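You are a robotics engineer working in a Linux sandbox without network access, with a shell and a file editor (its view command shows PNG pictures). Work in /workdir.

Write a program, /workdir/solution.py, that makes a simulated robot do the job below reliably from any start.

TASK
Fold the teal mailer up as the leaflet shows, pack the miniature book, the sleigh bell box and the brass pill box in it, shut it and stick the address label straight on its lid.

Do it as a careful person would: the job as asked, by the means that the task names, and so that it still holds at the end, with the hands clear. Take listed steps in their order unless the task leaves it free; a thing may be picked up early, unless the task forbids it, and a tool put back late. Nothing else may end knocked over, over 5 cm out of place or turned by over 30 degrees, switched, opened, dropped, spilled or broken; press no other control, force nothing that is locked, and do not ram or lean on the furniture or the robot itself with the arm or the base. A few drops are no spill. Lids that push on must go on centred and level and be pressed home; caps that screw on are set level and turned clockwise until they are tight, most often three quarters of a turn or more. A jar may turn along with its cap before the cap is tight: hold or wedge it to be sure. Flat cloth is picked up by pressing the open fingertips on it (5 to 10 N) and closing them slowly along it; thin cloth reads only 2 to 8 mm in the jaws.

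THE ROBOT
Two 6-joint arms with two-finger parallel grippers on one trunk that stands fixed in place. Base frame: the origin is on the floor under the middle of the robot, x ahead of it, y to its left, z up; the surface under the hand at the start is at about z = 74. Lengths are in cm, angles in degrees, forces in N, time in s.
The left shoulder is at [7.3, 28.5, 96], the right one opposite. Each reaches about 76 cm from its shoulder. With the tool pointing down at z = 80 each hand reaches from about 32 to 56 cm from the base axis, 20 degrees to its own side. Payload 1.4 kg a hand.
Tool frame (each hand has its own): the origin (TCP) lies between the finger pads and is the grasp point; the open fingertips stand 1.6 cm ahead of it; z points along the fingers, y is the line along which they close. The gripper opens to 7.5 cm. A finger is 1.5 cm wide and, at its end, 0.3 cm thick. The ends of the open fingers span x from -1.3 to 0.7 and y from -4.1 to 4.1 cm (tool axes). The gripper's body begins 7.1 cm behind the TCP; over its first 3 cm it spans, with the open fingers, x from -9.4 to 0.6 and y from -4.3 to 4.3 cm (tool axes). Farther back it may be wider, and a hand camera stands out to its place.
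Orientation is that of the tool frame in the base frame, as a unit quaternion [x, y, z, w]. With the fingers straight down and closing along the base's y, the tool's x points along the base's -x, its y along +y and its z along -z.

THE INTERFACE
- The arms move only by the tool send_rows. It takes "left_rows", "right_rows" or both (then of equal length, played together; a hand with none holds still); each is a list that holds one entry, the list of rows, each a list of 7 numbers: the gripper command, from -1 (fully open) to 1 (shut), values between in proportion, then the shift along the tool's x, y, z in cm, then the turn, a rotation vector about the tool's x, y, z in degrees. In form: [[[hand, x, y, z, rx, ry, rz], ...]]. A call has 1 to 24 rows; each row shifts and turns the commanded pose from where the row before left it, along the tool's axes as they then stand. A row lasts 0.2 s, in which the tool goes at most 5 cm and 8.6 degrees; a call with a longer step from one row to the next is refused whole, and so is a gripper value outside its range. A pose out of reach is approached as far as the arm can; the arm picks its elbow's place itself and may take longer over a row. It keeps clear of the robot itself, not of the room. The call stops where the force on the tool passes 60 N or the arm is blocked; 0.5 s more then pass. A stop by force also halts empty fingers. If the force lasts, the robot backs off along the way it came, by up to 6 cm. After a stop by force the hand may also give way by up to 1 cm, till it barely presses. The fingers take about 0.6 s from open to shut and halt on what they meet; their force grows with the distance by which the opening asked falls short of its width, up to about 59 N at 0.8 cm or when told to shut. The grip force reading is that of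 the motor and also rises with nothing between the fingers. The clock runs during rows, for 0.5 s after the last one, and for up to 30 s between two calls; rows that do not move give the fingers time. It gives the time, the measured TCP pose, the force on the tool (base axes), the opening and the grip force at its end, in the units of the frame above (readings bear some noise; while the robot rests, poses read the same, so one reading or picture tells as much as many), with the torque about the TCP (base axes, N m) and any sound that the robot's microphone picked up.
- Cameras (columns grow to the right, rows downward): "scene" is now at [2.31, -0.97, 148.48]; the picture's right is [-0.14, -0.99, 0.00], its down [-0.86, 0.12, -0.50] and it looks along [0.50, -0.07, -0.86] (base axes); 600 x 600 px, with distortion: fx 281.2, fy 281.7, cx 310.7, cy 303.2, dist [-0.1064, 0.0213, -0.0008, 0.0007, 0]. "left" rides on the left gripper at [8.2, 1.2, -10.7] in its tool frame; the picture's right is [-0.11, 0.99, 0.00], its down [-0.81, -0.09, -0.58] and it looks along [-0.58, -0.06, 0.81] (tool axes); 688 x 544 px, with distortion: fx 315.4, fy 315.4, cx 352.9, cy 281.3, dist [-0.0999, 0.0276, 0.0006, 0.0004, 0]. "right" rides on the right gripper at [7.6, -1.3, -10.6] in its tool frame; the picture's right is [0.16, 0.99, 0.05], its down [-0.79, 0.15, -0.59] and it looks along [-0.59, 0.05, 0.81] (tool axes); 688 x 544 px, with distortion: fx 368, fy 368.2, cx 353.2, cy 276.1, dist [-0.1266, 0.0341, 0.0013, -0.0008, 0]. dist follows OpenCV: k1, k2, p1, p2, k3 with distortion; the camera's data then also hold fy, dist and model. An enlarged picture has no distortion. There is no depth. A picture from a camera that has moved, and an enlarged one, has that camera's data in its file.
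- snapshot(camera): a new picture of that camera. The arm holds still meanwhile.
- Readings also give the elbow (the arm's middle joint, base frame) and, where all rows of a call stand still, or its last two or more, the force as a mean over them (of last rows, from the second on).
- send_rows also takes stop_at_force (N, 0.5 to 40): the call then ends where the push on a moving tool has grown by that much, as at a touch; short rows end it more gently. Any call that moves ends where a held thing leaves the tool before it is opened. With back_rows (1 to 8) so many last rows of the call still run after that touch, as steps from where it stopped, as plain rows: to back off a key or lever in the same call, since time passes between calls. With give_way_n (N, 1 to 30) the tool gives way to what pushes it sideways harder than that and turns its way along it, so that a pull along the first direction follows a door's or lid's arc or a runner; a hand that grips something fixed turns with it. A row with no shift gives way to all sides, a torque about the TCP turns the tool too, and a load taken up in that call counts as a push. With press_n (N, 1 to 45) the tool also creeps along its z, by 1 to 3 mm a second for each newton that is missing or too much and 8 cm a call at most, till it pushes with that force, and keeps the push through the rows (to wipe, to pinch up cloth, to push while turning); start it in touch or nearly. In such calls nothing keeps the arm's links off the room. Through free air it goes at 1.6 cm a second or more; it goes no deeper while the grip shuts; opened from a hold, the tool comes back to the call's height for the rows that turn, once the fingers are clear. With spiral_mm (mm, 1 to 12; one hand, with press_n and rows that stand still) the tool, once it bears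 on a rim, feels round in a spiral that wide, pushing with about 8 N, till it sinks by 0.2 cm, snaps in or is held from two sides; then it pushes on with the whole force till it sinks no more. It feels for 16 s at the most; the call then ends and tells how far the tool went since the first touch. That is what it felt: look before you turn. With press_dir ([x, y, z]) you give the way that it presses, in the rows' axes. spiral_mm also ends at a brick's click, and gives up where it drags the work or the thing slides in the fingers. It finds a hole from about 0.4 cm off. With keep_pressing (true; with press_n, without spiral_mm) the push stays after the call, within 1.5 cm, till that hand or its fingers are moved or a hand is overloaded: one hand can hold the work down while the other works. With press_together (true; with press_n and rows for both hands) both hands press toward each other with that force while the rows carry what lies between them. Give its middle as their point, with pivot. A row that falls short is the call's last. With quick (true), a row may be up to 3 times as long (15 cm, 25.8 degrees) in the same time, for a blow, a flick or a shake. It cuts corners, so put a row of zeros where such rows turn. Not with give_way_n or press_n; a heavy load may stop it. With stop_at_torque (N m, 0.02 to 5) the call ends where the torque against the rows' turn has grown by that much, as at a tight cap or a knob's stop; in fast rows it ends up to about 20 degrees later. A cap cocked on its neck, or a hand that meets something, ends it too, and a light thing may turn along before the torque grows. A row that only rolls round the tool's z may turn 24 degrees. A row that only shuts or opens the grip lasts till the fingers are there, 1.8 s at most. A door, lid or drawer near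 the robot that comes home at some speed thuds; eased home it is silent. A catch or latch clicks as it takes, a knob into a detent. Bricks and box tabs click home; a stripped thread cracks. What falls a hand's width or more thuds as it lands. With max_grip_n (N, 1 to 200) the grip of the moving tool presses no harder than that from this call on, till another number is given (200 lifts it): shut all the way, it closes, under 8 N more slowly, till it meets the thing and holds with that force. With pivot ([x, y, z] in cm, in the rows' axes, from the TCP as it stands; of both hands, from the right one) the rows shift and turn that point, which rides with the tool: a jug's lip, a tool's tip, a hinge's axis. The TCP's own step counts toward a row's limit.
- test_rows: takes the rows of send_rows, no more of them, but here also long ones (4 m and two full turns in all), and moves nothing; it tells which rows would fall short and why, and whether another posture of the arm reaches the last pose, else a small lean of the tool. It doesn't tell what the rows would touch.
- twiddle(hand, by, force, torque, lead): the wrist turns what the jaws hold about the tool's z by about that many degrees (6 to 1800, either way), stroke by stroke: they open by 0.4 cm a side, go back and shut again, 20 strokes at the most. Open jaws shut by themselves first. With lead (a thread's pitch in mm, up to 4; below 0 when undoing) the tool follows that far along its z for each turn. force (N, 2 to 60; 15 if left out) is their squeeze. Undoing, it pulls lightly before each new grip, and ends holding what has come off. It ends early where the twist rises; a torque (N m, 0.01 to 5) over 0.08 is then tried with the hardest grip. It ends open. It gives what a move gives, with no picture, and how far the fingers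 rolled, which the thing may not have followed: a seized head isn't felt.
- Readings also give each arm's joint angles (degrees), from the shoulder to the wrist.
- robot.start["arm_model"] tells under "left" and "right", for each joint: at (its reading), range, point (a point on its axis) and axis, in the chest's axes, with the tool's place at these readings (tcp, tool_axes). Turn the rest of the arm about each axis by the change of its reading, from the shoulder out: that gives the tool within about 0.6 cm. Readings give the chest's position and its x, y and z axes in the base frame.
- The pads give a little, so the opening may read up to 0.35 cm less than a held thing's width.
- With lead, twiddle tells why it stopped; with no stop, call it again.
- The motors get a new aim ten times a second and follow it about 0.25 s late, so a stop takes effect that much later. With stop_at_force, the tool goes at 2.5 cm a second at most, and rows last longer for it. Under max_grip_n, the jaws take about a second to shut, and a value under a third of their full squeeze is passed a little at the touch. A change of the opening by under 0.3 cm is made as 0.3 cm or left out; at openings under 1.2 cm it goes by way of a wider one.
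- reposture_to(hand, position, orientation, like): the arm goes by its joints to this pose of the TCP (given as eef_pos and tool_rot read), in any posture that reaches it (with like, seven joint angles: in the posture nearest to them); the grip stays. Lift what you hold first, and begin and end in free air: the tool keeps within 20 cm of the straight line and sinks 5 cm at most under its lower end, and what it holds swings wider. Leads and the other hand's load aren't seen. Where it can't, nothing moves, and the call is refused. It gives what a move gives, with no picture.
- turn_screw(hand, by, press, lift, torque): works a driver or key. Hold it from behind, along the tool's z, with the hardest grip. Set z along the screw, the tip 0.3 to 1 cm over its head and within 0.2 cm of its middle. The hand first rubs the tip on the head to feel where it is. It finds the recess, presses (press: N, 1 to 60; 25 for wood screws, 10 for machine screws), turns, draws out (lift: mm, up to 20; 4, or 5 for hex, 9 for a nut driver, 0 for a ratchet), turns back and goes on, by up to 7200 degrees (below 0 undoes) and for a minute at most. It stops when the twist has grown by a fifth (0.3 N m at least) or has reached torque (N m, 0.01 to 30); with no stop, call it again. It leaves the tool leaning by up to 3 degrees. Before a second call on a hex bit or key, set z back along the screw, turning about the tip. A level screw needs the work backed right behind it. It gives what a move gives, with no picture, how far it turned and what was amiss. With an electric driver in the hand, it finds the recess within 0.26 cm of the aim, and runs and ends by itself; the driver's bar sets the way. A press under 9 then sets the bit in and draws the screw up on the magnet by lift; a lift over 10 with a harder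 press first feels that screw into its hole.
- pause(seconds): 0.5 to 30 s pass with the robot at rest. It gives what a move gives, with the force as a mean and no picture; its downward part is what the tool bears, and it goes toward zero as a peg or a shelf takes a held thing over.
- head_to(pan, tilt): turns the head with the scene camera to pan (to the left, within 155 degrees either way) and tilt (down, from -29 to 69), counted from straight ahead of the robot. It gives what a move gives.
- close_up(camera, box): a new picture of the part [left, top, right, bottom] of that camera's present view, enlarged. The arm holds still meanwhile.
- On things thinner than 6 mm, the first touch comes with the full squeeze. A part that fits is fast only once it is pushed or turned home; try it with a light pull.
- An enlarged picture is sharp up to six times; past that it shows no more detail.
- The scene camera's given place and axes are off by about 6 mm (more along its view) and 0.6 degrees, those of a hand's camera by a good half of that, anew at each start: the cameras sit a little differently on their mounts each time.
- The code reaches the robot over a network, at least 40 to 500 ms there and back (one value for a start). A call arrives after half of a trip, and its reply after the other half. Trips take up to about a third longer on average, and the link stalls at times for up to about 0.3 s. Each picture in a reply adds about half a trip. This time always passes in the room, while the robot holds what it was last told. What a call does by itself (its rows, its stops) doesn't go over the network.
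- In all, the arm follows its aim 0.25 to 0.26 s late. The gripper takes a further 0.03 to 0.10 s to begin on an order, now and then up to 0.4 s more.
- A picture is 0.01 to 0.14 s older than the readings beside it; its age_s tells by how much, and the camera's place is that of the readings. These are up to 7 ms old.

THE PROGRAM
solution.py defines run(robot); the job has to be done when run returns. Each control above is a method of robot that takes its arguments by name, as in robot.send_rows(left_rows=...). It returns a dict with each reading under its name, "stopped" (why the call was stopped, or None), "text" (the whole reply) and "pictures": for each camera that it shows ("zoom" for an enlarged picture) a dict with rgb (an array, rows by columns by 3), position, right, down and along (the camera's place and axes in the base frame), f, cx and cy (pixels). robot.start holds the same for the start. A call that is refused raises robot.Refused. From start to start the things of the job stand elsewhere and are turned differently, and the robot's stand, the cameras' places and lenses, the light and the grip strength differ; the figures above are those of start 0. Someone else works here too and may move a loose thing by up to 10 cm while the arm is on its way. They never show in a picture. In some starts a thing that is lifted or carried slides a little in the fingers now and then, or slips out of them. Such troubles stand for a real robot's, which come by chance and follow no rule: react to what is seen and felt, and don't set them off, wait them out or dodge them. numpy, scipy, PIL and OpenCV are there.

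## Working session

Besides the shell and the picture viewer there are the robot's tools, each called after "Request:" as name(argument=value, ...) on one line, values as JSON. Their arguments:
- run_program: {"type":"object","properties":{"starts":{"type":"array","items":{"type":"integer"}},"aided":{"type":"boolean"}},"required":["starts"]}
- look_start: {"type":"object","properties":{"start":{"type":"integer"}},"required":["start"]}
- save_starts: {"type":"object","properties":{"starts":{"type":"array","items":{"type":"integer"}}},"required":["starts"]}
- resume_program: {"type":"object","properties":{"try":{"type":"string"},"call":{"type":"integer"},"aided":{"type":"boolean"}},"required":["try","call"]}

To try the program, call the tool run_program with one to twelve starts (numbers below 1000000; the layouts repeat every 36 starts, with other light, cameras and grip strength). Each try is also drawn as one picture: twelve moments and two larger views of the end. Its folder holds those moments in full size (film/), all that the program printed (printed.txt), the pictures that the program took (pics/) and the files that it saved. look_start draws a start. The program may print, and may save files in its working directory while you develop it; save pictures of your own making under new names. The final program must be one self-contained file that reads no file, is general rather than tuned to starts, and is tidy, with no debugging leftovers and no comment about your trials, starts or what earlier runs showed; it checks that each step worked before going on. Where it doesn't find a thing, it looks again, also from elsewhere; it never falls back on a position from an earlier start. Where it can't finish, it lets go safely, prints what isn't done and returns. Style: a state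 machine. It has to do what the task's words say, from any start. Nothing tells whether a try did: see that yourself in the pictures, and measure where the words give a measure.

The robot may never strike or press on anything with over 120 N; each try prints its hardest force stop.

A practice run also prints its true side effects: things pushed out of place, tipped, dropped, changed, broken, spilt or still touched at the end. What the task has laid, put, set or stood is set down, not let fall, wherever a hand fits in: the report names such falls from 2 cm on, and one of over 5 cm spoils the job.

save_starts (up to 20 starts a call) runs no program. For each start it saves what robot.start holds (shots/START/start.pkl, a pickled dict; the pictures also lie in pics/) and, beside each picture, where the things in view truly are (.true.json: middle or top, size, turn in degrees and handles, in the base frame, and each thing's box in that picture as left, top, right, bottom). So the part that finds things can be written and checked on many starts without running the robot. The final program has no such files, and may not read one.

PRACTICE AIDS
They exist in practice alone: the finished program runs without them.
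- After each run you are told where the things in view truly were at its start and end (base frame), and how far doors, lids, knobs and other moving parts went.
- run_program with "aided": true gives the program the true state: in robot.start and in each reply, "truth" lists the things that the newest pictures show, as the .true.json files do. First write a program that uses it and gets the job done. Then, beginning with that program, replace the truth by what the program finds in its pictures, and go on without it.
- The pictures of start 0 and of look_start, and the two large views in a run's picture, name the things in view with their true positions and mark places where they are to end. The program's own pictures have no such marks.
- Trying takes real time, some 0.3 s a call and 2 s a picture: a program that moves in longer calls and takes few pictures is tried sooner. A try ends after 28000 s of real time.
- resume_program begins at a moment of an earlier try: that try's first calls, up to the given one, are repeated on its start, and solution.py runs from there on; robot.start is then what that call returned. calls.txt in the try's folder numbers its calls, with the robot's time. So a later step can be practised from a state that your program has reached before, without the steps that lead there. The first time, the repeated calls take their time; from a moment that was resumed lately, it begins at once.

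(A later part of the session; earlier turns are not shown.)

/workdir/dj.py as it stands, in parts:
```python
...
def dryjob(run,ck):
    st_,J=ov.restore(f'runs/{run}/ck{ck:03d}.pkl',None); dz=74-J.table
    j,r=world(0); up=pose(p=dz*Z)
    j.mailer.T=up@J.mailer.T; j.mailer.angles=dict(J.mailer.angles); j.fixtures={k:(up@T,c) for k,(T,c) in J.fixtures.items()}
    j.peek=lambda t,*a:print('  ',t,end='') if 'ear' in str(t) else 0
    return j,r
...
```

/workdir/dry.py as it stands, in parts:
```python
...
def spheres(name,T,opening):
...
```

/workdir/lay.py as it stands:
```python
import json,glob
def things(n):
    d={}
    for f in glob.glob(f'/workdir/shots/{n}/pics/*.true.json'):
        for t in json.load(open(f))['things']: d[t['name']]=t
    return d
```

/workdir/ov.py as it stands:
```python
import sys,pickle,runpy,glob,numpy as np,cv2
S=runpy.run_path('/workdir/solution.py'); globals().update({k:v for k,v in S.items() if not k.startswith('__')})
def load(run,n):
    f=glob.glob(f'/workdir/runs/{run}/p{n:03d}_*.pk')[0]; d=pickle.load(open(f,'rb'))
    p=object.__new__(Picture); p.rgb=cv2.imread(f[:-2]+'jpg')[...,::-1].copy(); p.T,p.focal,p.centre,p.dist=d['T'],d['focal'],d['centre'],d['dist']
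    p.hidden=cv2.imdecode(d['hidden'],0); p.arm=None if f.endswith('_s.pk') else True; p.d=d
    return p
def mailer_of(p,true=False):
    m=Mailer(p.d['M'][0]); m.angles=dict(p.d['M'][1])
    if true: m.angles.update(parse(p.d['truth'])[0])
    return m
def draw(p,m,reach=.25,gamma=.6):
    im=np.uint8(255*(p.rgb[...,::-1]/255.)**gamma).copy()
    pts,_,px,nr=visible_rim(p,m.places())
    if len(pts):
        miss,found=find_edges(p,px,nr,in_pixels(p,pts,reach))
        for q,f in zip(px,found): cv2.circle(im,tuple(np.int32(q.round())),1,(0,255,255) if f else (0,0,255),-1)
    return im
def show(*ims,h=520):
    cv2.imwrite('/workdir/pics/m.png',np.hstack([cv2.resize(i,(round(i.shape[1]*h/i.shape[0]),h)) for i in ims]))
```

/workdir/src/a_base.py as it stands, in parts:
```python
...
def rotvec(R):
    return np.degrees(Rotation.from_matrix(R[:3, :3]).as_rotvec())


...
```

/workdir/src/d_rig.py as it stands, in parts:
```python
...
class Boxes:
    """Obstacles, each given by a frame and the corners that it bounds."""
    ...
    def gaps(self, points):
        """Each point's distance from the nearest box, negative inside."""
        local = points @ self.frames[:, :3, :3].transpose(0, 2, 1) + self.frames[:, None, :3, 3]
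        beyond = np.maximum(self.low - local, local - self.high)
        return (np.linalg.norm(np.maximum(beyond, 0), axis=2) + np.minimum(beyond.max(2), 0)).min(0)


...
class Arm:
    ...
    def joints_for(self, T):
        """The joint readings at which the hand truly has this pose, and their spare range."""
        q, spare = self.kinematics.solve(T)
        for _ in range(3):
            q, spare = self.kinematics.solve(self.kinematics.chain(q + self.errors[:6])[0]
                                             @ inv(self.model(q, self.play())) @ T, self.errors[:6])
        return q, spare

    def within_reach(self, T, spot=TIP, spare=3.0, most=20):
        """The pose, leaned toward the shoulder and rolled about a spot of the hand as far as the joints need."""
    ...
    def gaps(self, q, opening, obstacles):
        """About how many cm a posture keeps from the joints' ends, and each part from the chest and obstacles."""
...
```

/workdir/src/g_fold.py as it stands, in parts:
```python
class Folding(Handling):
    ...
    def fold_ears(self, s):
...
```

```bash
cd /workdir && cat src/y_try.py src/z_dev.py build.sh ls_ ly moved.py slide.py; ./ls_ 117
```

```text
def _peek(self, tag, *arms):
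    self.overview()
    if PEEK: [self.rig.picture(arm) for arm in arms]
    self.feel(f'{tag} {truth_text()}', *arms[:1])
def _feel(self, tag, *arms):
    log(tag, *[x for a in arms for x in ('|', apply(inv(self.mailer.T) @ a.pose(), TIP).round(1), (self.mailer.T[:3, :3].T @ a.pushing()).round(1), a.opening)])
def _checkpoint(self, name):
    self.rig.wait(); pickle.dump((name, plain(self)), open(f'ck{Spy.n:03d}.pkl', 'wb'))
def true_of(name): return [(*t['centre'], t['yaw'], t['tilt']) for t in Spy.truth or [] if name in t['name']][-1:]
Job.peek, Job.feel, Job.checkpoint, PEEK = _peek, _feel, _checkpoint, False


import pickle, traceback, time, glob
np.set_printoptions(precision=2, suppress=True, linewidth=220)
LOG = None
def log(*a):
    global LOG
    if LOG is None: LOG = open('log.txt', 'w')
    print(f'[{Spy.n}]', *[round(float(x), 2) if isinstance(x, (float, np.floating)) else x for x in a], file=LOG, flush=True)
SHORT = {'front wall': 'front', 'back wall': 'back', 'lid': 'lid', 'tuck flap': 'tuck'}
for _w, _s in (('left', -1), ('right', 1)):
    SHORT.update({f'{_w} outer wall': ('outer', _s), f'{_w} wall top': ('top', _s), f'{_w} inner wall': ('inner', _s), f'{_w} front ear': ('front ear', _s), f'{_w} back ear': ('back ear', _s), f'{_w} lid wing': ('wing', _s)})
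def nm(n): return n if isinstance(n, str) else {'outer': 'O', 'top': 'T', 'inner': 'I', 'front ear': 'FE', 'back ear': 'BE', 'wing': 'W'}[n[0]] + 'l r'[n[1] + 1]
def fmt(a, least=.9): return ' '.join(f'{nm(n)}={a[n]:.0f}' for n in NAMES if n in a and abs(a[n]) > least)
def truth_text():
    a, m = parse(Spy.truth)
    return fmt({k: v for k, v in a.items() if abs(v - 90) > (7 if 'ear' in k[0] else 6 if k[0] in ('top', 'inner') else 4) or k in ('lid', 'tuck') or k[0] == 'wing'}, 2.5) + (f" @{m['centre'][0]},{m['centre'][1]},{m['yaw']:.0f}" + f" tilt{m['tilt']}" * (m['tilt'] > 0) if m else '')
def parse(truth):
    a, m = {}, None
    for t in truth or []:
        if t['name'][12:] in SHORT and t['name'].startswith('teal'): a[SHORT[t['name'][12:]]] = t['now']
        if t['name'] == 'teal mailer': m = t
    return a, m
class Spy:
    n = 0; truth = None; still = False
    def __init__(s, robot): s.r = robot; s.start = robot.start; s.Refused = robot.Refused
    def __getattr__(s, name):
        def f(**k):
            r = getattr(s.r, name)(**k); Spy.n += 1
            if r['pictures']:
                Spy.truth = (Spy.truth if Spy.still else []) + (r.get('truth') or [])
            Spy.still = bool(r['pictures'])
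            extra = [l for l in r['text'].splitlines() if not l.startswith(('left_', 'right_', 'clock', 'chest', 'head pan', 'stops so far', 'left joints allow', 'right joints allow'))]
            if extra and not r['pictures']: log('TEXT', extra)
            return r
        return f
_pic = Rig.picture
def _picture(self, arm=None, box=None):
    p = _pic(self, arm, box); tag = f'p{Spy.n:03d}_{arm.name[0] if arm else "s"}'
    cv2.imwrite(tag + '.jpg', p.rgb[..., ::-1], [cv2.IMWRITE_JPEG_QUALITY, 97, cv2.IMWRITE_JPEG_SAMPLING_FACTOR, cv2.IMWRITE_JPEG_SAMPLING_FACTOR_444])
    m = JOB.mailer
    pickle.dump(dict(T=p.T, focal=p.focal, centre=p.centre, dist=p.dist, hidden=cv2.imencode('.png', p.hidden)[1], truth=Spy.truth, M=m and (m.T, dict(m.angles)), hands={a.side: (a.pose(), a.opening) for a in self.arms.values()}), open(tag + '.pk', 'wb'))
    return p
Rig.picture = _picture
def plain(o):
    if type(o).__module__ == Arm.__module__ and not isinstance(o, type): return {'__c': type(o).__name__, **{k: plain(v) for k, v in vars(o).items() if k not in ('robot', 'teal', 'arm', 'arms')}}
    return o
def unplain(d):
    if isinstance(d, dict) and '__c' in d:
        o = object.__new__(globals()[d['__c']]); vars(o).update({k: unplain(v) for k, v in d.items() if k != '__c'}); return o
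    return d
def restore(path, robot):
    state, d = pickle.load(open(path, 'rb')); job = unplain(d)
    job.arms = job.rig.arms = {-1: job.rig.left, 1: job.rig.right}; job.rig.robot = robot; vars(job.rig).setdefault('clicks', 0)
    return state, job
def run(robot):
    global JOB
    robot = Spy(robot)
    if robot.start.get('clock', 1) > 0:
        clock = lambda r: float(open(f'/workdir/runs/{r[0]}/calls.txt').readlines()[int(r[1]) - 1].split()[1])
        r = min([(x + '::').split(':') for x in RESUME.split()], key=lambda r: abs(clock(r) - robot.start['clock']))
        state, job = restore(f'/workdir/runs/{r[0]}/ck{int(r[1]):03d}.pkl', robot); Spy.n = int(r[1]); state, stop = r[2].replace('_', ' ') or FROM or state, r[3].replace('_', ' ') or STOP
    else:
        state, stop, job = None, STOP, Job(robot)
    JOB = job
    full = lambda n: n and next(k for k in job.states() if n in k)
    try:
        job.run(full(state), full(stop) or None)
        log('END cpu', time.process_time())
    except Exception:
        log('\n'.join(l for l in traceback.format_exc().splitlines() if l.strip(' ~^'))[-700:])
#!/bin/bash
# build.sh ["run:call[:state[:stop]] ..." [state [stop]]]
cd /workdir
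{ cat src/*.py; echo "RESUME, FROM, STOP = '$1', '$2', '$3'"; } > solution.py
python3 -c "import runpy;runpy.run_path('solution.py')"
#!/bin/bash
# ls_ run : retries, troubles and notices of all its starts
cd /workdir; for r in runs/$1_start*; do echo "== $r"; grep -E 'STATE.* [0-9]$|TROUBLE|TEXT|\] way|Error|END' $r/log.txt | grep -v "TEXT \['sound: [a-z ,]*click" | sed -E "s/ +/ /g; s/approached as far as the arm can: //; s/'//g" | cut -c1-${2:-170}; done
#!/bin/bash
# ly run_start [from [to [width]]] : very compact log
cd /workdir; ./lx $1 ${2:-0} ${3:-9999} ${4:-130} | grep -vE '\] (skim|up |touch|pushed|goal|plan|way|left |right )' 
"""moved.py run_start ... : when bystanders moved"""
import sys,glob,pickle,re
for r in sys.argv[1:]:
    print(r); last={}
    states=[(int(m[1]),m[2]) for m in re.finditer(r'\[(\d+)\] STATE (.*)',open(f'runs/{r}/log.txt').read())]
    for f in sorted(glob.glob(f'runs/{r}/p*.pk')):
        n=int(re.search(r'/p(\d+)_',f)[1])
        for t in pickle.load(open(f,'rb'))['truth'] or []:
            k=t['name']
            if k.startswith(('teal','mini','sleigh','brass','address')): continue
            v=(t['now'],) if 'now' in t else (*t['centre'][:2],t.get('yaw',0))
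            if k in last and max(abs(a-b)/s for a,b,s in zip(v,last[k][0],(3,) if len(v)==1 else (.5,.5,3)))>1:
                print('  ',k,last[k][0],'->',v,f'calls {last[k][1]}..{n}',[s for m,s in states if m<n][-1]); last[k]=(v,n)
            last[k]=(last.get(k,(v,))[0],n)
import sys,re,glob
for run in sys.argv[1:]:
  for d in sorted(glob.glob(f'runs/{run}_start*')):
    last=None; out=[]
    for l in open(d+'/log.txt'):
        l=re.sub(r' +',' ',l).replace('[ ','[')
        m=re.search(r'@([\d.]+),(-?[\d.]+),(-?\d+)',l)
        if ' pressed ' in l: P=re.search(r'pressed (\d+).*\] \[(\S+)',l).groups()
        if ' pinned ' in l: P=('pin','')
        if m and ' rolling ' in l:
            g=lambda k:(re.search(k+r'=(\d+)',l) or [0,'~'])[1]
            out.append(f"{P[0]},{P[1]} dy{float(m[2])-last:+.1f} O{g('O[lr]')} T{g('T[lr]')} E{g('FEl')}")
        if m: last=float(m[2])
    print(d[5:].replace('_start','/'),' | '.join(out))
== runs/117_start1
[204] STATE raise the front wall 1
[388] TEXT [stopped in row 14 (right hand): the held thing left the tool; the commanded pose is now the measured one]
[390] TEXT [heard: click, click]
[432] STATE bend the left side up 1
[453] STATE bend the left side up 2
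[474] STATE bend the left side up 3
[494] END cpu 41.58
== runs/117_start12
[341] TEXT [heard: click, click, stopped in row 14 (right hand): the held thing left the tool; the commanded pose is now the measured one]
[381] STATE bend the left side up 1
[402] STATE bend the left side up 2
[431] STATE bend the left side up 3
[451] END cpu 38.23
== runs/117_start14
[374] TEXT [stopped in row 14 (right hand): the held thing left the tool; the commanded pose is now the measured one]
[378] TEXT [heard: click, click]
[423] STATE bend the left side up 1
[453] STATE bend the left side up 2
[474] STATE bend the left side up 3
[492] END cpu 41.89
== runs/117_start20
[322] TEXT [stopped in row 14 (right hand): the held thing left the tool; the commanded pose is now the measured one]
[332] TEXT [heard: click, click]
[374] STATE bend the left side up 1
[396] STATE bend the left side up 2
[417] STATE bend the left side up 3
[436] END cpu 35.84
== runs/117_start26
[319] TROUBLE [first_side:1626, roll_side:1602] a side wall does not roll over
[361] STATE bend the right side up 1
[385] STATE bend the right side up 2
[409] STATE bend the right side up 3
[428] END cpu 35.07
== runs/117_start27
[336] TEXT [heard: click, click]
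[394] TEXT [heard: click, click]
[677] END cpu 47.62
== runs/117_start28
[328] TEXT [heard: click, click]
[383] TEXT [heard: click, click]
[601] TROUBLE [face_label:1964, look:990] the mailer is lost from sight
[604] STATE turn the box to the label 1
[607] TROUBLE [face_label:1964, look:990] the mailer is lost from sight
[610] STATE turn the box to the label 2
[613] TROUBLE [face_label:1964, look:990] the mailer is lost from sight
[616] STATE turn the box to the label 3
[619] TROUBLE [face_label:1964, look:990] the mailer is lost from sight
[623] END cpu 43.04
== runs/117_start32
[330] TROUBLE [first_side:1625, press_ears:1556] the front and back walls do not stand upright
[347] STATE roll the right side over 1
[374] TEXT [heard: click, click]
[432] TEXT [heard: click, click]
[716] END cpu 50.47
== runs/117_start33
[326] TEXT [stopped in row 3 (right hand): the held thing left the tool; the commanded pose is now the measured one]
[361] STATE roll the right side over 1
[365] TEXT [left hand out of reach, row 2 (row 2: joint 6 at its end (1 is at the shoulder); short by 1.1 cm and 0.0 degrees)]
[365] TROUBLE [first_side:1625, press_ears:1543, move:450, follow:473] a move was cut short (out of reach)
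[374] STATE roll the right side over 2
[383] TROUBLE [first_side:1625, press_ears:1556] the front and back walls do not stand upright
[400] STATE roll the right side over 3
[418] TROUBLE [first_side:1625, press_ears:1556] the front and back walls do not stand upright
[423] END cpu 35.78
== runs/117_start34
[365] TEXT [heard: click, click, stopped in row 14 (right hand): the held thing left the tool; the commanded pose is now the measured one]
[370] TEXT [left hand out of reach, row 7 (row 7: joint 6 at its end (1 is at the shoulder); short by 0.8 cm and 2.0 degrees)]
[370] TROUBLE [first_side:1626, roll_side:1615, withdraw:1156, move:450, follow:473] a move was cut short (out of reach)
[387] STATE roll the right side over 1
[438] STATE roll the right side over 2
[488] STATE roll the right side over 3
[492] TROUBLE [first_side:1625, press_ears:1544, move:450, follow:458] the left hand cannot reach along its path (joints [ -31. 36. 119. -9. 37. -130.])
[497] END cpu 40.56
== runs/117_start46
[376] TEXT [heard: click, click]
[432] TEXT [stopped in row 14 (left hand): the held thing left the tool; the commanded pose is now the measured one]
[438] TEXT [stopped in row 4 (left hand): the held thing left the tool; the commanded pose is now the measured one]
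[439] TEXT [heard: click, click]
[452] TROUBLE [slide_box:1653, grip_front:1643] the fingers miss the front wall
[456] STATE make room for packing 1
[461] TROUBLE [slide_box:1653, grip_front:1643] the fingers miss the front wall
[465] STATE make room for packing 2
[470] TROUBLE [slide_box:1653, grip_front:1643] the fingers miss the front wall
[474] STATE make room for packing 3
[479] TROUBLE [slide_box:1653, grip_front:1643] the fingers miss the front wall
[484] END cpu 38.07
== runs/117_start8
[320] TEXT [heard: click, click]
[380] TEXT [heard: click, click]
[656] END cpu 45.93
```

```bash
cd /workdir && ./ly 117_start26 290 322 200; echo; grep -E 'pressed|rolling| 135| low|pinned' runs/116_start26/log.txt | tail -22 | sed -E 's/ +/ /g' | cut -c1-200; python3 slide.py 117
```

```text
[291] LOOK [40.7 -1.8] -89.7 Or=40 Tr=6 Ir=-1 507/535 @40.0,-2.2,-90
[292] STATE roll the right side over 
[293] LOOK [40.7 -1.8] -89.8 FEl=100 BEl=92 FEr=100 BEr=92 509/535 @40.0,-2.2,-90
[294] LOOK [40.7 -1.8] -89.8 front=73 back=71 510/535 back:2/8 @40.0,-2.2,-90
[298] pressed 17 0.0 front=82 back=80 FEl=99 BEl=98 @40.0,-2.1,-90 | [-7.6 -0. 5.6] [-0.7 -0. -15.9] 3.79
[301] tipshift [0.02 0.07 0.24] [-0.16 0.01 0.08]
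[301] LOOK [40.8 -1.7] -90.1 front=81 back=81 548/662 back:19/41 @40.0,-2.1,-90
[303] pressed 25 -0.2 back=86 FEl=98 BEl=97 @40.1,-2.1,-90 | [-7.8 -0.6 4.7] [-2. 0. -23.4] 2.83
[306] tipshift [0.19 0.13 0.08] [-0.16 0. 0.06]
[306] LOOK [40.9 -1.7] -89.9 front=86 back=86 504/617 back:19/47 @40.1,-2.1,-90
[311] rolling FEl=124 BEl=121 Or=66 Ir=19 FEr=99 Wr=-4 @39.9,-0.3,-92 | [8.6 -0.6 5.9] [-0.9 0.3 -4.1] 3.84
[313] 135 FEl=125 BEl=123 Or=70 Tr=57 Ir=59 FEr=99 Wr=-4 @40.9,0.6,-87 | [7.7 1.2 6.3] [-2.8 2. -10.4] 3.0
[315] low FEl=136 BEl=122 Or=70 Tr=60 Ir=56 FEr=99 Wr=-4 @42.5,1.9,-77 | [6.4 4.1 6.2] [-2.5 4.8 -20.2] 3.5
[317] squeezed FEl=136 BEl=122 Or=70 Tr=57 Ir=60 FEr=97 Wr=-4 @42.5,2.0,-77 | [6.7 4.3 6.4] [-1.3 4.6 -18.3] 2.09
[319] squeezed FEl=137 BEl=123 Tr=96 Ir=62 @42.3,2.0,-78 | [10. 1.5 2.1] [-2. -1.8 -3.3] 0.0
[319] TROUBLE ['first_side:1626', 'roll_side:1602'] a side wall does not roll over

[342] pressed 24 -0.4 back=85 FEl=98 BEl=98 Wl=31 @41.4,1.6,-90 | [-7.5 -0.9 5.1] [ -4.1 -0.2 -22.1] 2.93
[350] rolling FEl=107 BEl=104 Wl=29 Or=71 Tr=79 Ir=32 Wr=3 @41.4,2.4,-90 | [ 9. -0.1 5.6] [ 1.2 -1.1 -2. ] 3.74
[352] 135 FEl=108 BEl=107 Wl=17 Tr=34 BEr=120 @41.4,2.5,-90 | [ 7.7 -0.1 5.5] [ 0.9 2.6 -8. ] 3.1
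[354] low FEl=115 BEl=114 Wl=10 Tr=42 Ir=79 BEr=118 Wr=-3 @43.1,3.7,-81 | [6.5 2.5 5.3] [ -1. 4.3 -16.9] 3.65
[398] pressed 17 0.0 back=83 FEl=100 Wl=21 @41.0,0.0,-99 | [-7.1 0.4 8.4] [ 0.4 -0.6 -23.8] 4.58
[441] pressed 17 0.0 back=85 Wl=21 @40.8,-0.6,-90 | [-7.7 -0.4 5.6] [ 0.3 0.5 -15.9] 4.44
[448] rolling Wl=21 Tr=75 Ir=104 @40.8,-0.6,-90 | [ 6. -0.6 6.3] [-1.7 -0.2 0.9] 7.49
[450] 135 FEl=101 BEl=99 Wl=21 Tr=76 Ir=103 @40.7,-0.2,-91 | [ 9.3 -1.1 3.4] [ 0.4 -0.2 0.5] 3.22
[452] low FEl=101 BEl=99 Wl=21 Tr=76 Ir=103 @40.7,-0.2,-91 | [ 8.8 -1.1 0.5] [-0.1 0.4 -1.3] 3.5
[516] pinned | [ 5.7 -1.3 -0.5] [ -0.6 0.7 -27.8] 0.0
[521] rolling Ol=67 Tl=97 Il=9 @41.2,-13.0,-90 | [-9.2 0.8 5.9] [-0.1 -2.1 -2.6] 3.46
[523] 135 Ol=79 Il=21 FEl=100 @41.2,-13.0,-90 | [-8.1 0.7 6.1] [ 0.7 1.3 -8.1] 3.36
[525] low Ol=84 Il=15 FEl=100 @41.3,-13.1,-91 | [-7.7 0.8 6.2] [ 3.9 5.8 -20.2] 3.6
[582] pinned | [ 5.7 -1.1 -0.5] [ -0.2 0.3 -27. ] 0.0
[586] rolling Tl=74 Il=11 @42.3,-17.2,-89 | [-6.1 -0.6 6.4] [ 1.3 -0.5 0.6] 7.49
[588] 135 Tl=98 Il=17 @42.4,-17.2,-88 | [-8.6 -0.6 5.4] [ 1.2 1.6 -6.7] 3.17
[590] low Tl=99 Il=22 @42.6,-17.3,-89 | [-8.1 0. 4.9] [ 3.2 3.6 -14.3] 3.48
[714] pinned | [-9.4 -2.3 5.5] [ -1.4 -0.6 -24.6] 0.0
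[739] pinned | [ 9.4 -2.3 5.3] [ 1.8 -0.7 -23.8] 0.0
[759] pinned | [-9.4 -2.4 5.5] [ -1. -0.4 -24.8] 0.0
[770] STATE lower the lid 
[774] lowered lid=68 tuck=51 Wl=95 Wr=94 @42.6,4.6,-88 | [ 1.1 -2.4 9.9] [ 0.2 -1. -1.8] 0.0
117/1 26,1.1 dy+0.1 O81 T60 E106
117/12 25,-2.2 dy+0.0 O84 T12 E112
117/14 26,0.5 dy+0.0 O85 T~ E~
117/20 26,3. dy+0.0 O85 T~ E97
117/26 25,-2. dy+1.8 O66 T~ E124
117/27 26,1.8 dy+0.0 O82 T~ E111 | pin, dy-0.4 O84 T~ E~
117/28 25,-0.8 dy+0.0 O85 T~ E98 | pin, dy+0.0 O81 T~ E~
117/32 23,0.2 dy+0.1 O80 T~ E98 | pin, dy+0.1 O82 T81 E99
117/33 25,-1.8 dy+0.1 O82 T~ E107
117/34 26,1.6 dy+0.0 O82 T65 E~ | 17,-0.4 dy+0.0 O~ T~ E~ | 17,0.4 dy+0.0 O~ T~ E~
117/46 26,-1.6 dy+0.0 O77 T46 E103 | pin, dy+0.0 O75 T40 E102
117/8 26,-0.7 dy+0.1 O82 T67 E~ | pin, dy+0.1 O75 T59 E~
```

```bash
cd /workdir && cat src/c_model.py; sed -n '/^def track_mailer/,/^def /p;/^def fit_mailer/,/^def /p' src/e_vision.py; grep -n "CARTON" -A3 src/e_vision.py | head -60
```

```text
# The mailer's frame: x to its right, y toward the lid, z up from the table under its floor.
CARD = 0.3
HALF_LONG, HALF_WIDE, HIGH = 9.82, 5.9, 6.31
EAR_X, WING_X, WING, ROLL = 9.49, 8.72, 5.33, 0.67
LID_Y, TUCK_Y = 12.23, 23.66


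def mirrored(points, sx=1, sy=1):
    return [(sx * x, sy * y) for x, y in points]


def cut_pattern():
    """Each panel's parent, a point on its crease, the way it extends, and its outline."""
    def across(points):
        return points + mirrored(points, sx=-1)[::-1]

    def along(points):
        return points + mirrored(points, sy=-1)[::-1]

    top, inner = HALF_LONG + HIGH, HALF_LONG + HIGH + ROLL
    ear = [(EAR_X, 6.3), (14.5, 6.3), (14.9, 6.7), (14.9, 10.4), (12.42, 11.76), (EAR_X, 11.93)]
    wing = [(WING_X, 12.47), (9.55, 12.6), (10.4, 12.97), (11.2, 13.55), (12.1, 14.45), (13.05, 15.7),
            (14.05, 17.27), (14.05, 21.1), (WING_X, 22.95)]
    panels = {
        "floor": (None, (0, 0), Y, across([(HALF_LONG, -HALF_WIDE), (HALF_LONG, HALF_WIDE)])),
        "front": ("floor", (0, -HALF_WIDE), -Y,
                  across([(0.3, -11.1), (0.85, -11.5), (1.05, -12.14), (EAR_X, -12.14), (EAR_X, -HALF_WIDE)])),
        "back": ("floor", (0, HALF_WIDE), Y, across([(EAR_X, HALF_WIDE), (EAR_X, LID_Y)])),
        "lid": ("back", (0, LID_Y), Y, across([(WING_X, LID_Y), (WING_X, TUCK_Y)])),
        "tuck": ("lid", (0, TUCK_Y), Y,
                 across([(8.22, TUCK_Y), (8.22, 26.95), (8.04, 27.87), (7.52, 28.65), (6.74, 29.17), (5.82, 29.35)])),
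    }
    for s in (-1, 1):
        panels["outer", s] = ("floor", (s * HALF_LONG, 0), s * X,
                              mirrored(along([(HALF_LONG, HALF_WIDE), (10.4, 6.05), (top, 6.05)]), s))
        panels["top", s] = (("outer", s), (s * top, 0), s * X, mirrored(along([(top, 5.63), (inner, 5.61)]), s))
        panels["inner", s] = (("top", s), (s * inner, 0), s * X, mirrored(along([(inner, 5.61), (22.8, 5.33)]), s))
        panels["front ear", s] = ("front", (s * EAR_X, 0), s * X, mirrored(ear, s, -1))
        panels["back ear", s] = ("back", (s * EAR_X, 0), s * X, mirrored(ear, s))
        panels["wing", s] = ("lid", (s * WING_X, 0), s * X, mirrored(wing, s))
    return panels


PANELS = cut_pattern()
SLOTS = [mirrored([(8.88, 1.86), (9.36, 1.86), (9.36, 4.33), (8.88, 4.33)], sx, sy)
         for sx in (-1, 1) for sy in (-1, 1)]


def folded(angles):
    """For each panel, the motion that takes it from the flat blank to its folded place."""
    places = {}
    for name, (parent, crease, outward, _) in PANELS.items():
        places[name] = np.eye(4) if parent is None else places[parent] @ about(
            np.array([*crease, CARD / 2]), (outward[1], -outward[0], 0), angles.get(name, 0.0))
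    return places


class Picture:
    """A picture with its camera's lens and pose."""

    def __init__(self, data):
        self.rgb = np.asarray(data["rgb"])
        axes = Rotation.from_matrix(np.array([data["right"], data["down"], data["along"]]).T).as_matrix()
        self.T = pose(axes, data["position"])
        self.focal = np.array([data["f"], data.get("fy", data["f"])])
        self.centre = np.array([data["cx"], data["cy"]])
        self.dist = np.array(data.get("dist", np.zeros(5)), float)
        self.hidden = np.zeros(self.rgb.shape[:2], np.uint8)

    def hide(self, solids):
        """Marks the pixels that convex solids cover, each given by its corners."""
        for corners in solids:
            local = apply(inv(self.T), corners)
            local = local[local[:, 2] > 0.2 * np.linalg.norm(local, axis=1)]
            if len(local) > 2:
                cv2.fillConvexPoly(self.hidden, cv2.convexHull(self.pixels(local).astype(np.int32)), 1)

    def pixels(self, points):
        """Pixels of points that are given in the camera's own frame."""
        depth = np.maximum(points[..., 2], 0.05)
        x, y = points[..., 0] / depth, points[..., 1] / depth
        k1, k2, p1, p2, _ = self.dist
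        r = np.minimum(x * x + y * y, 4.0)
        gain = 1 + k1 * r + k2 * r * r
        bent = np.stack([x * gain + 2 * p1 * x * y + p2 * (r + 2 * x * x),
                         y * gain + 2 * p2 * x * y + p1 * (r + 2 * y * y)], -1)
        return np.clip(bent * self.focal + self.centre, -2e4, 2e4)

    def project(self, points):
        return self.pixels(apply(inv(self.T), points))

    def rays(self, pixels):
        flat = (np.asarray(pixels, float).reshape(-1, 1, 2) - self.centre) / self.focal
        flat = cv2.undistortPoints(flat, np.eye(3), self.dist).reshape(-1, 2)
        return np.c_[flat, np.ones(len(flat))] @ self.T[:3, :3].T

    def on_level(self, points, z):
        """Where the lines of sight through points meet a level."""
        rays = points - self.T[:3, 3]
        return self.T[:3, 3] + rays * ((z - self.T[2, 3]) / rays[:, 2:])

    def shows(self, pixels, margin=2):
        size = np.array(self.rgb.shape[1::-1])
        cells = np.clip(np.round(pixels), 0, size - 1).astype(int)
        return (((pixels >= margin) & (pixels <= size - 1 - margin)).all(-1)
                & (self.hidden[cells[..., 1], cells[..., 0]] == 0))


def sample(image, pixels):
    pixels = pixels.astype(np.float32)
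    return cv2.remap(image, pixels[..., 0], pixels[..., 1], cv2.INTER_LINEAR, borderMode=cv2.BORDER_REPLICATE)
def fit_mailer(mailer, pictures, slide, creases, cameras, reaches, using=None):
    """Fits the model's rim to the pictures, changing the mailer and the pictures' camera poses.

    slide, creases and cameras give how far the mailer's place (cm), its angles (degrees, by name) and each
    camera (cm, degrees) may be off; reaches are the search widths of the rounds, in cm. Returns for each
    panel how many rim points were expected and how many matched, and the covariance of the unknowns.
    """
    spread = np.r_[slide, slide, 5 * slide, list(creases.values()), np.repeat(np.ravel(cameras), 3)] + 1e-4
    total, first_camera = np.zeros(len(spread)), 3 + len(creases)
    for reach in reaches:
        places, blocks, misses, scales, panels = mailer.places(), [], [], [], []
        expected = np.zeros(len(NAMES))
        for k, picture in enumerate(pictures):
            points, panel, pixels, normals = visible_rim(picture, places, using)
            expected += np.bincount(panel, minlength=len(NAMES))
            if not len(points):
                continue
            width = in_pixels(picture, points, reach)
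            miss, found = find_edges(picture, pixels, normals, width)
            slope = edge_slopes(picture, points, pixels, normals)

            def turning(centre):
                return np.radians(np.cross(points - centre, slope))

            J = np.zeros((len(points), len(spread)))
            J[:, :2], J[:, 2] = slope[:, :2], turning(mailer.T[:3, 3])[:, 2]
            for j, name in enumerate(creases):
                _, crease, outward, _ = PANELS[name]
                place = places[NAMES.index(name)]
                axis = place[:3, :3] @ [outward[1], -outward[0], 0]
                J[:, 3 + j] = turning(apply(place, [*crease, CARD / 2])) @ axis * carried_by(name)[panel]
            J[:, first_camera + 6 * k:][:, :6] = -np.c_[slope, turning(picture.T[:3, 3])]
            blocks.append(J[found])
            misses.append(miss[found])
            scales.append(width[found] / 4)
            panels.append(panel[found])
        if not blocks:
            return expected, 0 * expected, np.diag(spread ** 2)
        J, miss, scale, panel = (np.concatenate(part) for part in (blocks, misses, scales, panels))
        step = np.zeros(len(spread))
        for widen in (3.0, 2.0, 1.4, 1.0, 1.0, 1.0):
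            weight = 0.3 / ((widen * scale) ** 2 + (miss - J @ step) ** 2)
            H = J.T @ (weight[:, None] * J) + np.diag(spread ** -2.0)
            step = np.linalg.solve(H, J.T @ (weight * miss) - total / spread ** 2)
        total += step
        mailer.T = twist([*step[:2], 0, 0, 0, step[2]], mailer.T[:3, 3]) @ mailer.T
        for name, change in zip(creases, step[3:]):
            mailer.angles[name] += change
        for picture, change in zip(pictures, step[first_camera:].reshape(-1, 6)):
            picture.T = twist(change, picture.T[:3, 3]) @ picture.T
    matched = np.bincount(panel[np.abs(miss - J @ step) < 1.6 * scale], minlength=len(NAMES))
    return expected, matched, np.linalg.inv(H)


def agreement(places, pictures, using, reach):
def track_mailer(mailer, pictures, slide, ranges):
    """Finds the mailer anew after it slid by up to so many cm and creases moved within (low, high) ranges."""
    cameras = [(0.15, 0.4) if picture.arm else (0.02, 0.02) for picture in pictures]

    def steady(unknown):
        return ~np.any([carried_by(name) for name in unknown] + [np.zeros(len(NAMES), bool)], axis=0)

    for reach in (slide, slide / 3):
        search_place(mailer, pictures[0], reach, steady(ranges))
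    fit_mailer(mailer, pictures, min(slide, 0.5), {}, cameras, (0.5, 0.3), steady(ranges))
    unknown = sorted(ranges, key=NAMES.index)
    for k, name in enumerate(unknown):
        using, (low, high) = carried_by(name) & steady(unknown[k + 1:]), ranges[name]
        mailer.angles[name] = max(np.arange(low, high + 1, 2.0 if using.sum() > 3 else 4.0),
                                  key=lambda angle: agreement(mailer.places({name: angle}), pictures, using, 0.35))
    loose = {name: 6.0 if name in ranges else 1.5 for name in NAMES[1:]}
    return fit_mailer(mailer, pictures, min(slide, 0.3), loose, cameras, (0.5, 0.3, 0.2, 0.2))[:2]


TIP_CORNER = np.array([0.62, 3.88, 1.6])


def sight_fingertips(arm, pictures):
326:CARTON = np.vstack([block((-8.4, 8.4), (-6.4, 6.4), (0,)), block((-8.8, 8.8), (-6.8, 6.8), (12.2,))])
327-
328-
329-def match_label(picture, frame, half, step, yaws):
--
381:    rough, _ = match_sketch(picture, brown, [(1.0, CARTON)], near, 24, 0.6, range(0, 180, 15))
382:    return match_sketch(picture, brown, [(1.0, CARTON)], rough, 4, 0.3, range(0, 180, 5))
```

```bash
cd /workdir && cat dj.py; cat ed.py; sed -n 1,60p all.py; for s in 1 26; do grep -E "\] \{'tray|STATE (fold the left ears|make room for the right|bend the right|roll the right)| ear | way " runs/117_start$s/log.txt | sed -E 's/ +/ /g' | cut -c1-170 | head -14; done; python3 - <<'E'
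import pickle,glob
for s in (1,26):
    f=sorted(glob.glob(f'/workdir/runs/117_start{s}/p*_s.pk'))[0]
    for t in pickle.load(open(f,'rb'))['truth']:
        if t['name'].startswith('mailer'): print({k:v for k,v in t.items() if k not in('box',)})
E
```

```text
from all import *
import ov
def dryjob(run,ck):
    st_,J=ov.restore(f'runs/{run}/ck{ck:03d}.pkl',None); dz=74-J.table
    j,r=world(0); up=pose(p=dz*Z)
    j.mailer.T=up@J.mailer.T; j.mailer.angles=dict(J.mailer.angles); j.fixtures={k:(up@T,c) for k,(T,c) in J.fixtures.items()}
    j.peek=lambda t,*a:print('  ',t,end='') if 'ear' in str(t) else 0
    return j,r
if __name__=='__main__':
  for run,ck in (('116_start26',236),('116_start8',234),('116_start61',250)):
    j,r=dryjob(run,ck)
    for f in (lambda:j.fold_ears(-1),lambda:j.slide_box((-3,10),ROOM_FOR_FLAP),lambda:j.raise_flap(1),lambda:j.press_ears(-1)):
        worst.clear()
        try: f()
        except Trouble as e: print(e)
        print(run,j.mailer.T[:2,3].round(1),round(rotvec(j.mailer.T)[2]),{k:(round(float(v[0]),1),str(v[1])) for k,v in worst.items() if k in('fix','chest')})
def P(f): return 'src/'+f+('' if f.endswith('.py') else '.py')
def rep(f,a,b):
    s=open(P(f)).read(); assert s.count(a)==1,(f,a[:80],s.count(a)); open(P(f),'w').write(s.replace(a,b))
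def span(f,a,z,b):
    s=open(P(f)).read(); i=s.index(a); j=s.index(z,i); open(P(f),'w').write(s[:i]+b+s[j:])
"""all.py layouts [first last] : kinematic run of the whole chain on the true layouts"""
from dry import *
import dry,grid
from lay import things
worst=grid.worst; _c=grid._clear
def clear3(Ts,ops,real=True):
    r=_c(Ts,ops,real)
    if real:
        for n in HANDS:
            a,t=spheres(n,Ts[n],ops[n])
            for k,b in S.JOB.fixtures.items():
                d=Boxes([b]).gaps(a[:,:3])-a[:,3]
                if d.min()<r.get('fix',(99,))[0]: r['fix']=(d.min(),n[0]+t[d.argmin()]+'/'+k)
    return r
grid._clear=clear3
def world(n):
    T=things(n); M=T['teal mailer']; dz=74-(M['centre'][2]-.15)
    P=lambda t,z=None:pose(turn(Z,t['yaw']),(*t['centre'][:2],t['centre'][2]+dz if z is None else z))
    j,r=setup(*M['centre'][:2],M['yaw']); r.quiet=True
    s=pickle.load(open(f'shots/{n}/start.pkl','rb')); p=Picture(s['pictures']['scene']); z=74-dz
    for h in HANDS: p.hide(Arm(s,h).solids())
    if 'address label' in T: j.label=P(T['address label'])
    else: j.label=pose(p=dz*Z)@match_label(p,pose(p=(42,28,z+7.5)),36,.4,range(-180,1,10))[0]
    j.fixtures['feeder']=j.label,np.vstack([FEEDER,LABEL])
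    if 'order tray' in T: t=T['order tray']; j.fixtures['tray']=P(t,74),block(*[(-a/2,a/2) for a in t['size'][:2]],(0,2.4))
    C,m=find_carton(p,pose(p=(64,34,z)))
    if m>.45: j.fixtures['carton']=pose(p=dz*Z)@C,CARTON
    K=pickle.load(open('cartons.pkl','rb'))
    if n in K: j.fixtures['carton']=K[n],CARTON
    for a in j.arms.values(): a.pushing=lambda a=a:a.push
    j.is_shut=lambda:(j.swing({j.rig.right: j.station((13.5,-2,5),sided(1,45,0,180),OPEN)}),j.withdraw(1))
    j.look=lambda ranges=(),slide=0,arms=():j.mailer.angles.update(front=88,back=88) if len(arms)==2 else None
    j.find_label=lambda p:True; j.rig.picture=lambda *a,**k:None
    return j,r
def peel(j):
    arm=j.rig.left; at=partial(j.on_label,j.label); j.plan_pinch([j.mailer.T]); j.swing({arm:at(-6,3,4.)})
    j.rig.move({arm:[at(-5,-1.8,4.),at(-3.2,-1.8,4.),at(-2.4,.3,4.),at(-1.8,.35),at(-4,9)]}); j.label_on_lid=lambda:j.mailer.T@ON_LID
W,E,R1,B=grid.W,grid.E,grid.R1,grid.B
AFTER={'crease the':dict(front=22),'raise the front':dict(front=82),"lid's wing":dict(Wr=27),'back wall':dict(W,Wr=5),'right ears':dict(FEr=92,BEr=92),'left ears in':dict(E,front=82,back=81),'right side up':dict(Or=40),'left side up':dict(Ol=40),'right side over':R1,'left side over':B,'right wing':dict(Wr=95),'left wing':dict(Wl=95),'tuck':dict(tuck=51),'lower':dict(lid=35)}
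if __name__=='__main__':
  for n in eval(sys.argv[1]):
    j,r=world(n); st_=j.states(); out=[]; goals=[]; sw=[]; j.peek=lambda t,*a:sw.append(t[4:]) if 'ear' in str(t) else 0
    for k,(name,state) in enumerate(st_.items()):
        if k<4: continue
        worst.clear(); e=''; r.least=.9 if 'side over' in name else .25
        moving=any(w in name for w in('ready','square','room','turn the'))
        if moving or len(sys.argv)<3 or any(w in name for w in sys.argv[2].split(',')):
          try:
            if name=='pack the book': grid.stow(j)
            elif name.startswith('peel'): peel(j)
            elif not name.startswith('pack'): state.action()
          except Trouble as t:
            e=f'X{[f.lineno for f in traceback.extract_tb(t.__traceback__) if f.name not in("move","follow","swing","work","both")][-1]} '+str(t)[4]+str(t)[str(t).find('['):-1].replace('.','').replace('  ',' ')+' '
            w=dict(worst); j.rest(*j.arms.values()); worst.clear(); worst.update(w)
        e+=' '.join(f'{k}={v[0]:.1f}({v[1] if k!="joint" else v[1][0]}:{v[2]})' for k,v in worst.items() if v[0]<{'joint':0,'card':-.2 if name not in('lower the lid','shut the lid') else -2,'table':.3,'hh':2 if name!='shut the lid' else 1,'chest':2.2,'fix':.3 if 'peel' not in name else -.8}[k])
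        if 'left ears in' in name: goals.append(f'E({j.mailer.T[0,3]:.0f},{j.mailer.T[1,3]:.0f},{rotvec(j.mailer.T)[2]:.0f}) {sw[-2:]}')
        if e and ('box to' not in name or len(sys.argv)<3): out.append(f'   {name[-16:]}: {e}')
        for key,a in AFTER.items():
            if key in name and not moving: j.mailer.angles.update({m:v for m in NAMES for k,v in a.items() if k in (nm(m),nm(m)[:-1])})
        if moving: goals.append(f'({j.mailer.T[0,3]:.0f},{j.mailer.T[1,3]:.0f},{rotvec(j.mailer.T)[2]:.0f})')
[8] {'tray': (array([ 27.4, -42.6]), 50), 'carton': (array([65.8, 16.8]), -160)} 0.58 [(27.2, -41.9, 73.8, 51.0, 0)]
[282] ear 0 2.2 front=77 back=77 FEl=-15 FEr=169 @43.0,-6.9,-90 | [ 5.8 -4.4 1.3] [-0.2 -0.8 0.6] 0.0
[288] ear 0 2.2 front=77 back=71 FEl=-15 FEr=100 BEr=159 Wr=5 @43.0,-6.9,-90 | [5.7 4.6 1.7] [-0.9 1.6 -0.3] 0.0
[295] STATE fold the left ears in 
[318] ear 0 2.2 front=71 back=71 FEl=161 FEr=100 @43.2,-10.7,-90 | [-5.9 -4.3 1.6] [ 0.8 -0.5 -0.3] 0.0
[324] ear 35 0.0 front=71 back=68 BEl=160 FEr=100 @43.2,-10.7,-90 | [-5.7 5. 2. ] [ 1. 1.3 -0.4] 0.0
[331] STATE make room for the right side 
[341] STATE bend the right side up 
[359] STATE roll the right side over 
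[8] {'tray': (array([ 41. , -42.2]), 10), 'carton': (array([60. , 25.4]), -155)} 0.7 [(40.1, -42.6, 75.5, -171.0, 0)]
[214] ear 0 2.2 front=76 back=78 FEr=169 @40.7,-3.5,-93 | [ 6.1 -4.4 1.2] [ 0.1 -0.9 0.8] 0.0
[220] ear 0 2.2 front=76 back=71 FEr=99 BEr=156 Wr=4 @40.7,-3.5,-93 | [5.8 4.6 1.5] [-0.5 0.6 0. ] 0.0
[227] STATE fold the left ears in 
[250] ear 10 1.9 front=74 back=71 FEl=168 FEr=99 @40.1,-5.7,-84 | [-6.3 -4.4 1.5] [ 2.5 -0.8 -1.3] 0.0
[256] ear 35 -0.1 front=74 back=71 FEl=99 BEl=156 FEr=99 @40.1,-5.7,-84 | [-5.7 4.9 1.8] [ 0.7 0.8 -0.4] 0.0
[263] STATE make room for the right side 
[274] STATE bend the right side up 
[292] STATE roll the right side over 
[324] STATE make room for the right side 
[337] STATE bend the right side up 
[357] STATE fold the left ears in 
[359] STATE make room for the right side 
[361] STATE bend the right side up 1
```

```bash
cd /workdir && ls runs/117_start26/ck2* runs/117_start1/ck[23]* | tr '\n' ' '; cat > t1.py <<'E'
from dj import *
for run,ck,pl in (('117_start26',227,(40.1+.7,-5.7+.4,-84)),('117_start1',295,None)):
    j,r=dryjob(run,ck)
    orig=j.rig.follow
    def fol(tracks,*a,**k):
        for arm,tr in tracks.items():
            if arm.name=='left':
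                C=Boxes([j.fixtures['carton']])
                g=np.array([arm.gaps(arm.joints_for(arm.within_reach(s.pose))[0],s.opening,C) for s in tr])
                Ts=[arm.within_reach(s.pose) for s in tr]
                d=[(lambda a,t:((C.gaps(a[:,:3])-a[:,3]).min().round(1),t[(C.gaps(a[:,:3])-a[:,3]).argmin()]))(*spheres('left',T,0)) for T in Ts]
                if min(d)[0]<3: print('\n',[f.name+str(f.lineno) for f in traceback.extract_stack()][-4:-1],' '.join(f'{a}{b}' for a,b in d if a<4),end='')
        return orig(tracks,*a,**k)
    j.rig.follow=fol
    j.fold_ears(-1); print(run,j.mailer.T[:2,3].round(1),round(rotvec(j.mailer.T)[2]))
E
python3 t1.py; sed -n '/^def spheres/,/^def /p' dry.py grid.py; cat ov.py | head -30
```

```text
runs/117_start1/ck201.pkl runs/117_start1/ck203.pkl runs/117_start1/ck204.pkl runs/117_start1/ck223.pkl runs/117_start1/ck259.pkl runs/117_start1/ck295.pkl runs/117_start1/ck331.pkl runs/117_start1/ck341.pkl runs/117_start1/ck359.pkl runs/117_start1/ck399.pkl runs/117_start26/ck200.pkl runs/117_start26/ck227.pkl runs/117_start26/ck263.pkl runs/117_start26/ck274.pkl runs/117_start26/ck292.pkl    ear 10 1.9
 ['fold_ears1491', 'push_ear1476', 'swing956'] 3.2fing 1.5fing 0.3body
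 ['push_ear1477', 'work1174', 'move450'] 0.5body 0.8body 1.1body 1.3body 1.6body 2.5body 3.3body   ear 35 -0.2117_start26 [40.5 -5.4] -84
   ear 0 2.2
 ['fold_ears1491', 'push_ear1476', 'swing956'] 3.5fing 1.9fing 0.6body
 ['push_ear1477', 'work1174', 'move450'] 0.9body 1.1body 1.4body 1.7body 2.0body 2.8body 3.7body   ear 35 0.1117_start1 [ 42.6 -10.9] -90
def spheres(name,T,opening):
    out=[];tags=[]
    def add(tag,l): out.extend(l); tags.extend([tag]*len(l))
    for s in (-1,1):
        for d,w,t in ((.15,1.0,.25),(.8,1.6,.3),(1.6,2.2,.4),(2.3,2.8,.5),(3,3.4,.65),(4,4.5,1.0),(5,6,1.4),(6,8.5,1.8)):
            add('fing',line((.62-t/2,s*(opening+t)/2,1.6-d),(.62-w+t/2,s*(opening+t)/2,1.6-d),t/2,int(w)+1))
        add('carr',line((-.5,s*(opening/2+1),-6),(-8.3,s*(opening/2+1),-6),1.1,6))
    for y in (-3,-1,1,3): add('body',line((-.7,y,-8.2),(-8.1,y,-8.2),1.3,5))
    add('motor',line((-4.4,0,-11),(-4.4,0,-16.6),3,4))
    cy=1.3 if name=='left' else -1.3
    add('stalk',line((-1,0,-11.5),(7,cy,-13),.9,6)); add('cam',[[8.8,cy,-11.7,1.9]])
    a=np.array(out); a[:,:3]=apply(T,a[:,:3]); out=list(a)
    q,_=KIN[name].solve(T); _,P,A=KIN[name].chain(q)
    add('j5',line(P[4],P[4]-A[4]*4.5,3,3)); add('neck',line(P[3],P[4]-A[4]*4,3,3)); add('fore',line(P[2],P[3],3.5,10)); add('upper',line(P[1]+.4*(P[2]-P[1]),P[2],3.5,6))
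    return np.array(out),np.array(tags)
def clear(Ts,ops,real=True):
import sys,pickle,runpy,glob,numpy as np,cv2
S=runpy.run_path('/workdir/solution.py'); globals().update({k:v for k,v in S.items() if not k.startswith('__')})
def load(run,n):
    f=glob.glob(f'/workdir/runs/{run}/p{n:03d}_*.pk')[0]; d=pickle.load(open(f,'rb'))
    p=object.__new__(Picture); p.rgb=cv2.imread(f[:-2]+'jpg')[...,::-1].copy(); p.T,p.focal,p.centre,p.dist=d['T'],d['focal'],d['centre'],d['dist']
    p.hidden=cv2.imdecode(d['hidden'],0); p.arm=None if f.endswith('_s.pk') else True; p.d=d
    return p
def mailer_of(p,true=False):
    m=Mailer(p.d['M'][0]); m.angles=dict(p.d['M'][1])
    if true: m.angles.update(parse(p.d['truth'])[0])
    return m
def draw(p,m,reach=.25,gamma=.6):
    im=np.uint8(255*(p.rgb[...,::-1]/255.)**gamma).copy()
    pts,_,px,nr=visible_rim(p,m.places())
    if len(pts):
        miss,found=find_edges(p,px,nr,in_pixels(p,pts,reach))
        for q,f in zip(px,found): cv2.circle(im,tuple(np.int32(q.round())),1,(0,255,255) if f else (0,0,255),-1)
    return im
def show(*ims,h=520):
    cv2.imwrite('/workdir/pics/m.png',np.hstack([cv2.resize(i,(round(i.shape[1]*h/i.shape[0]),h)) for i in ims]))
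```

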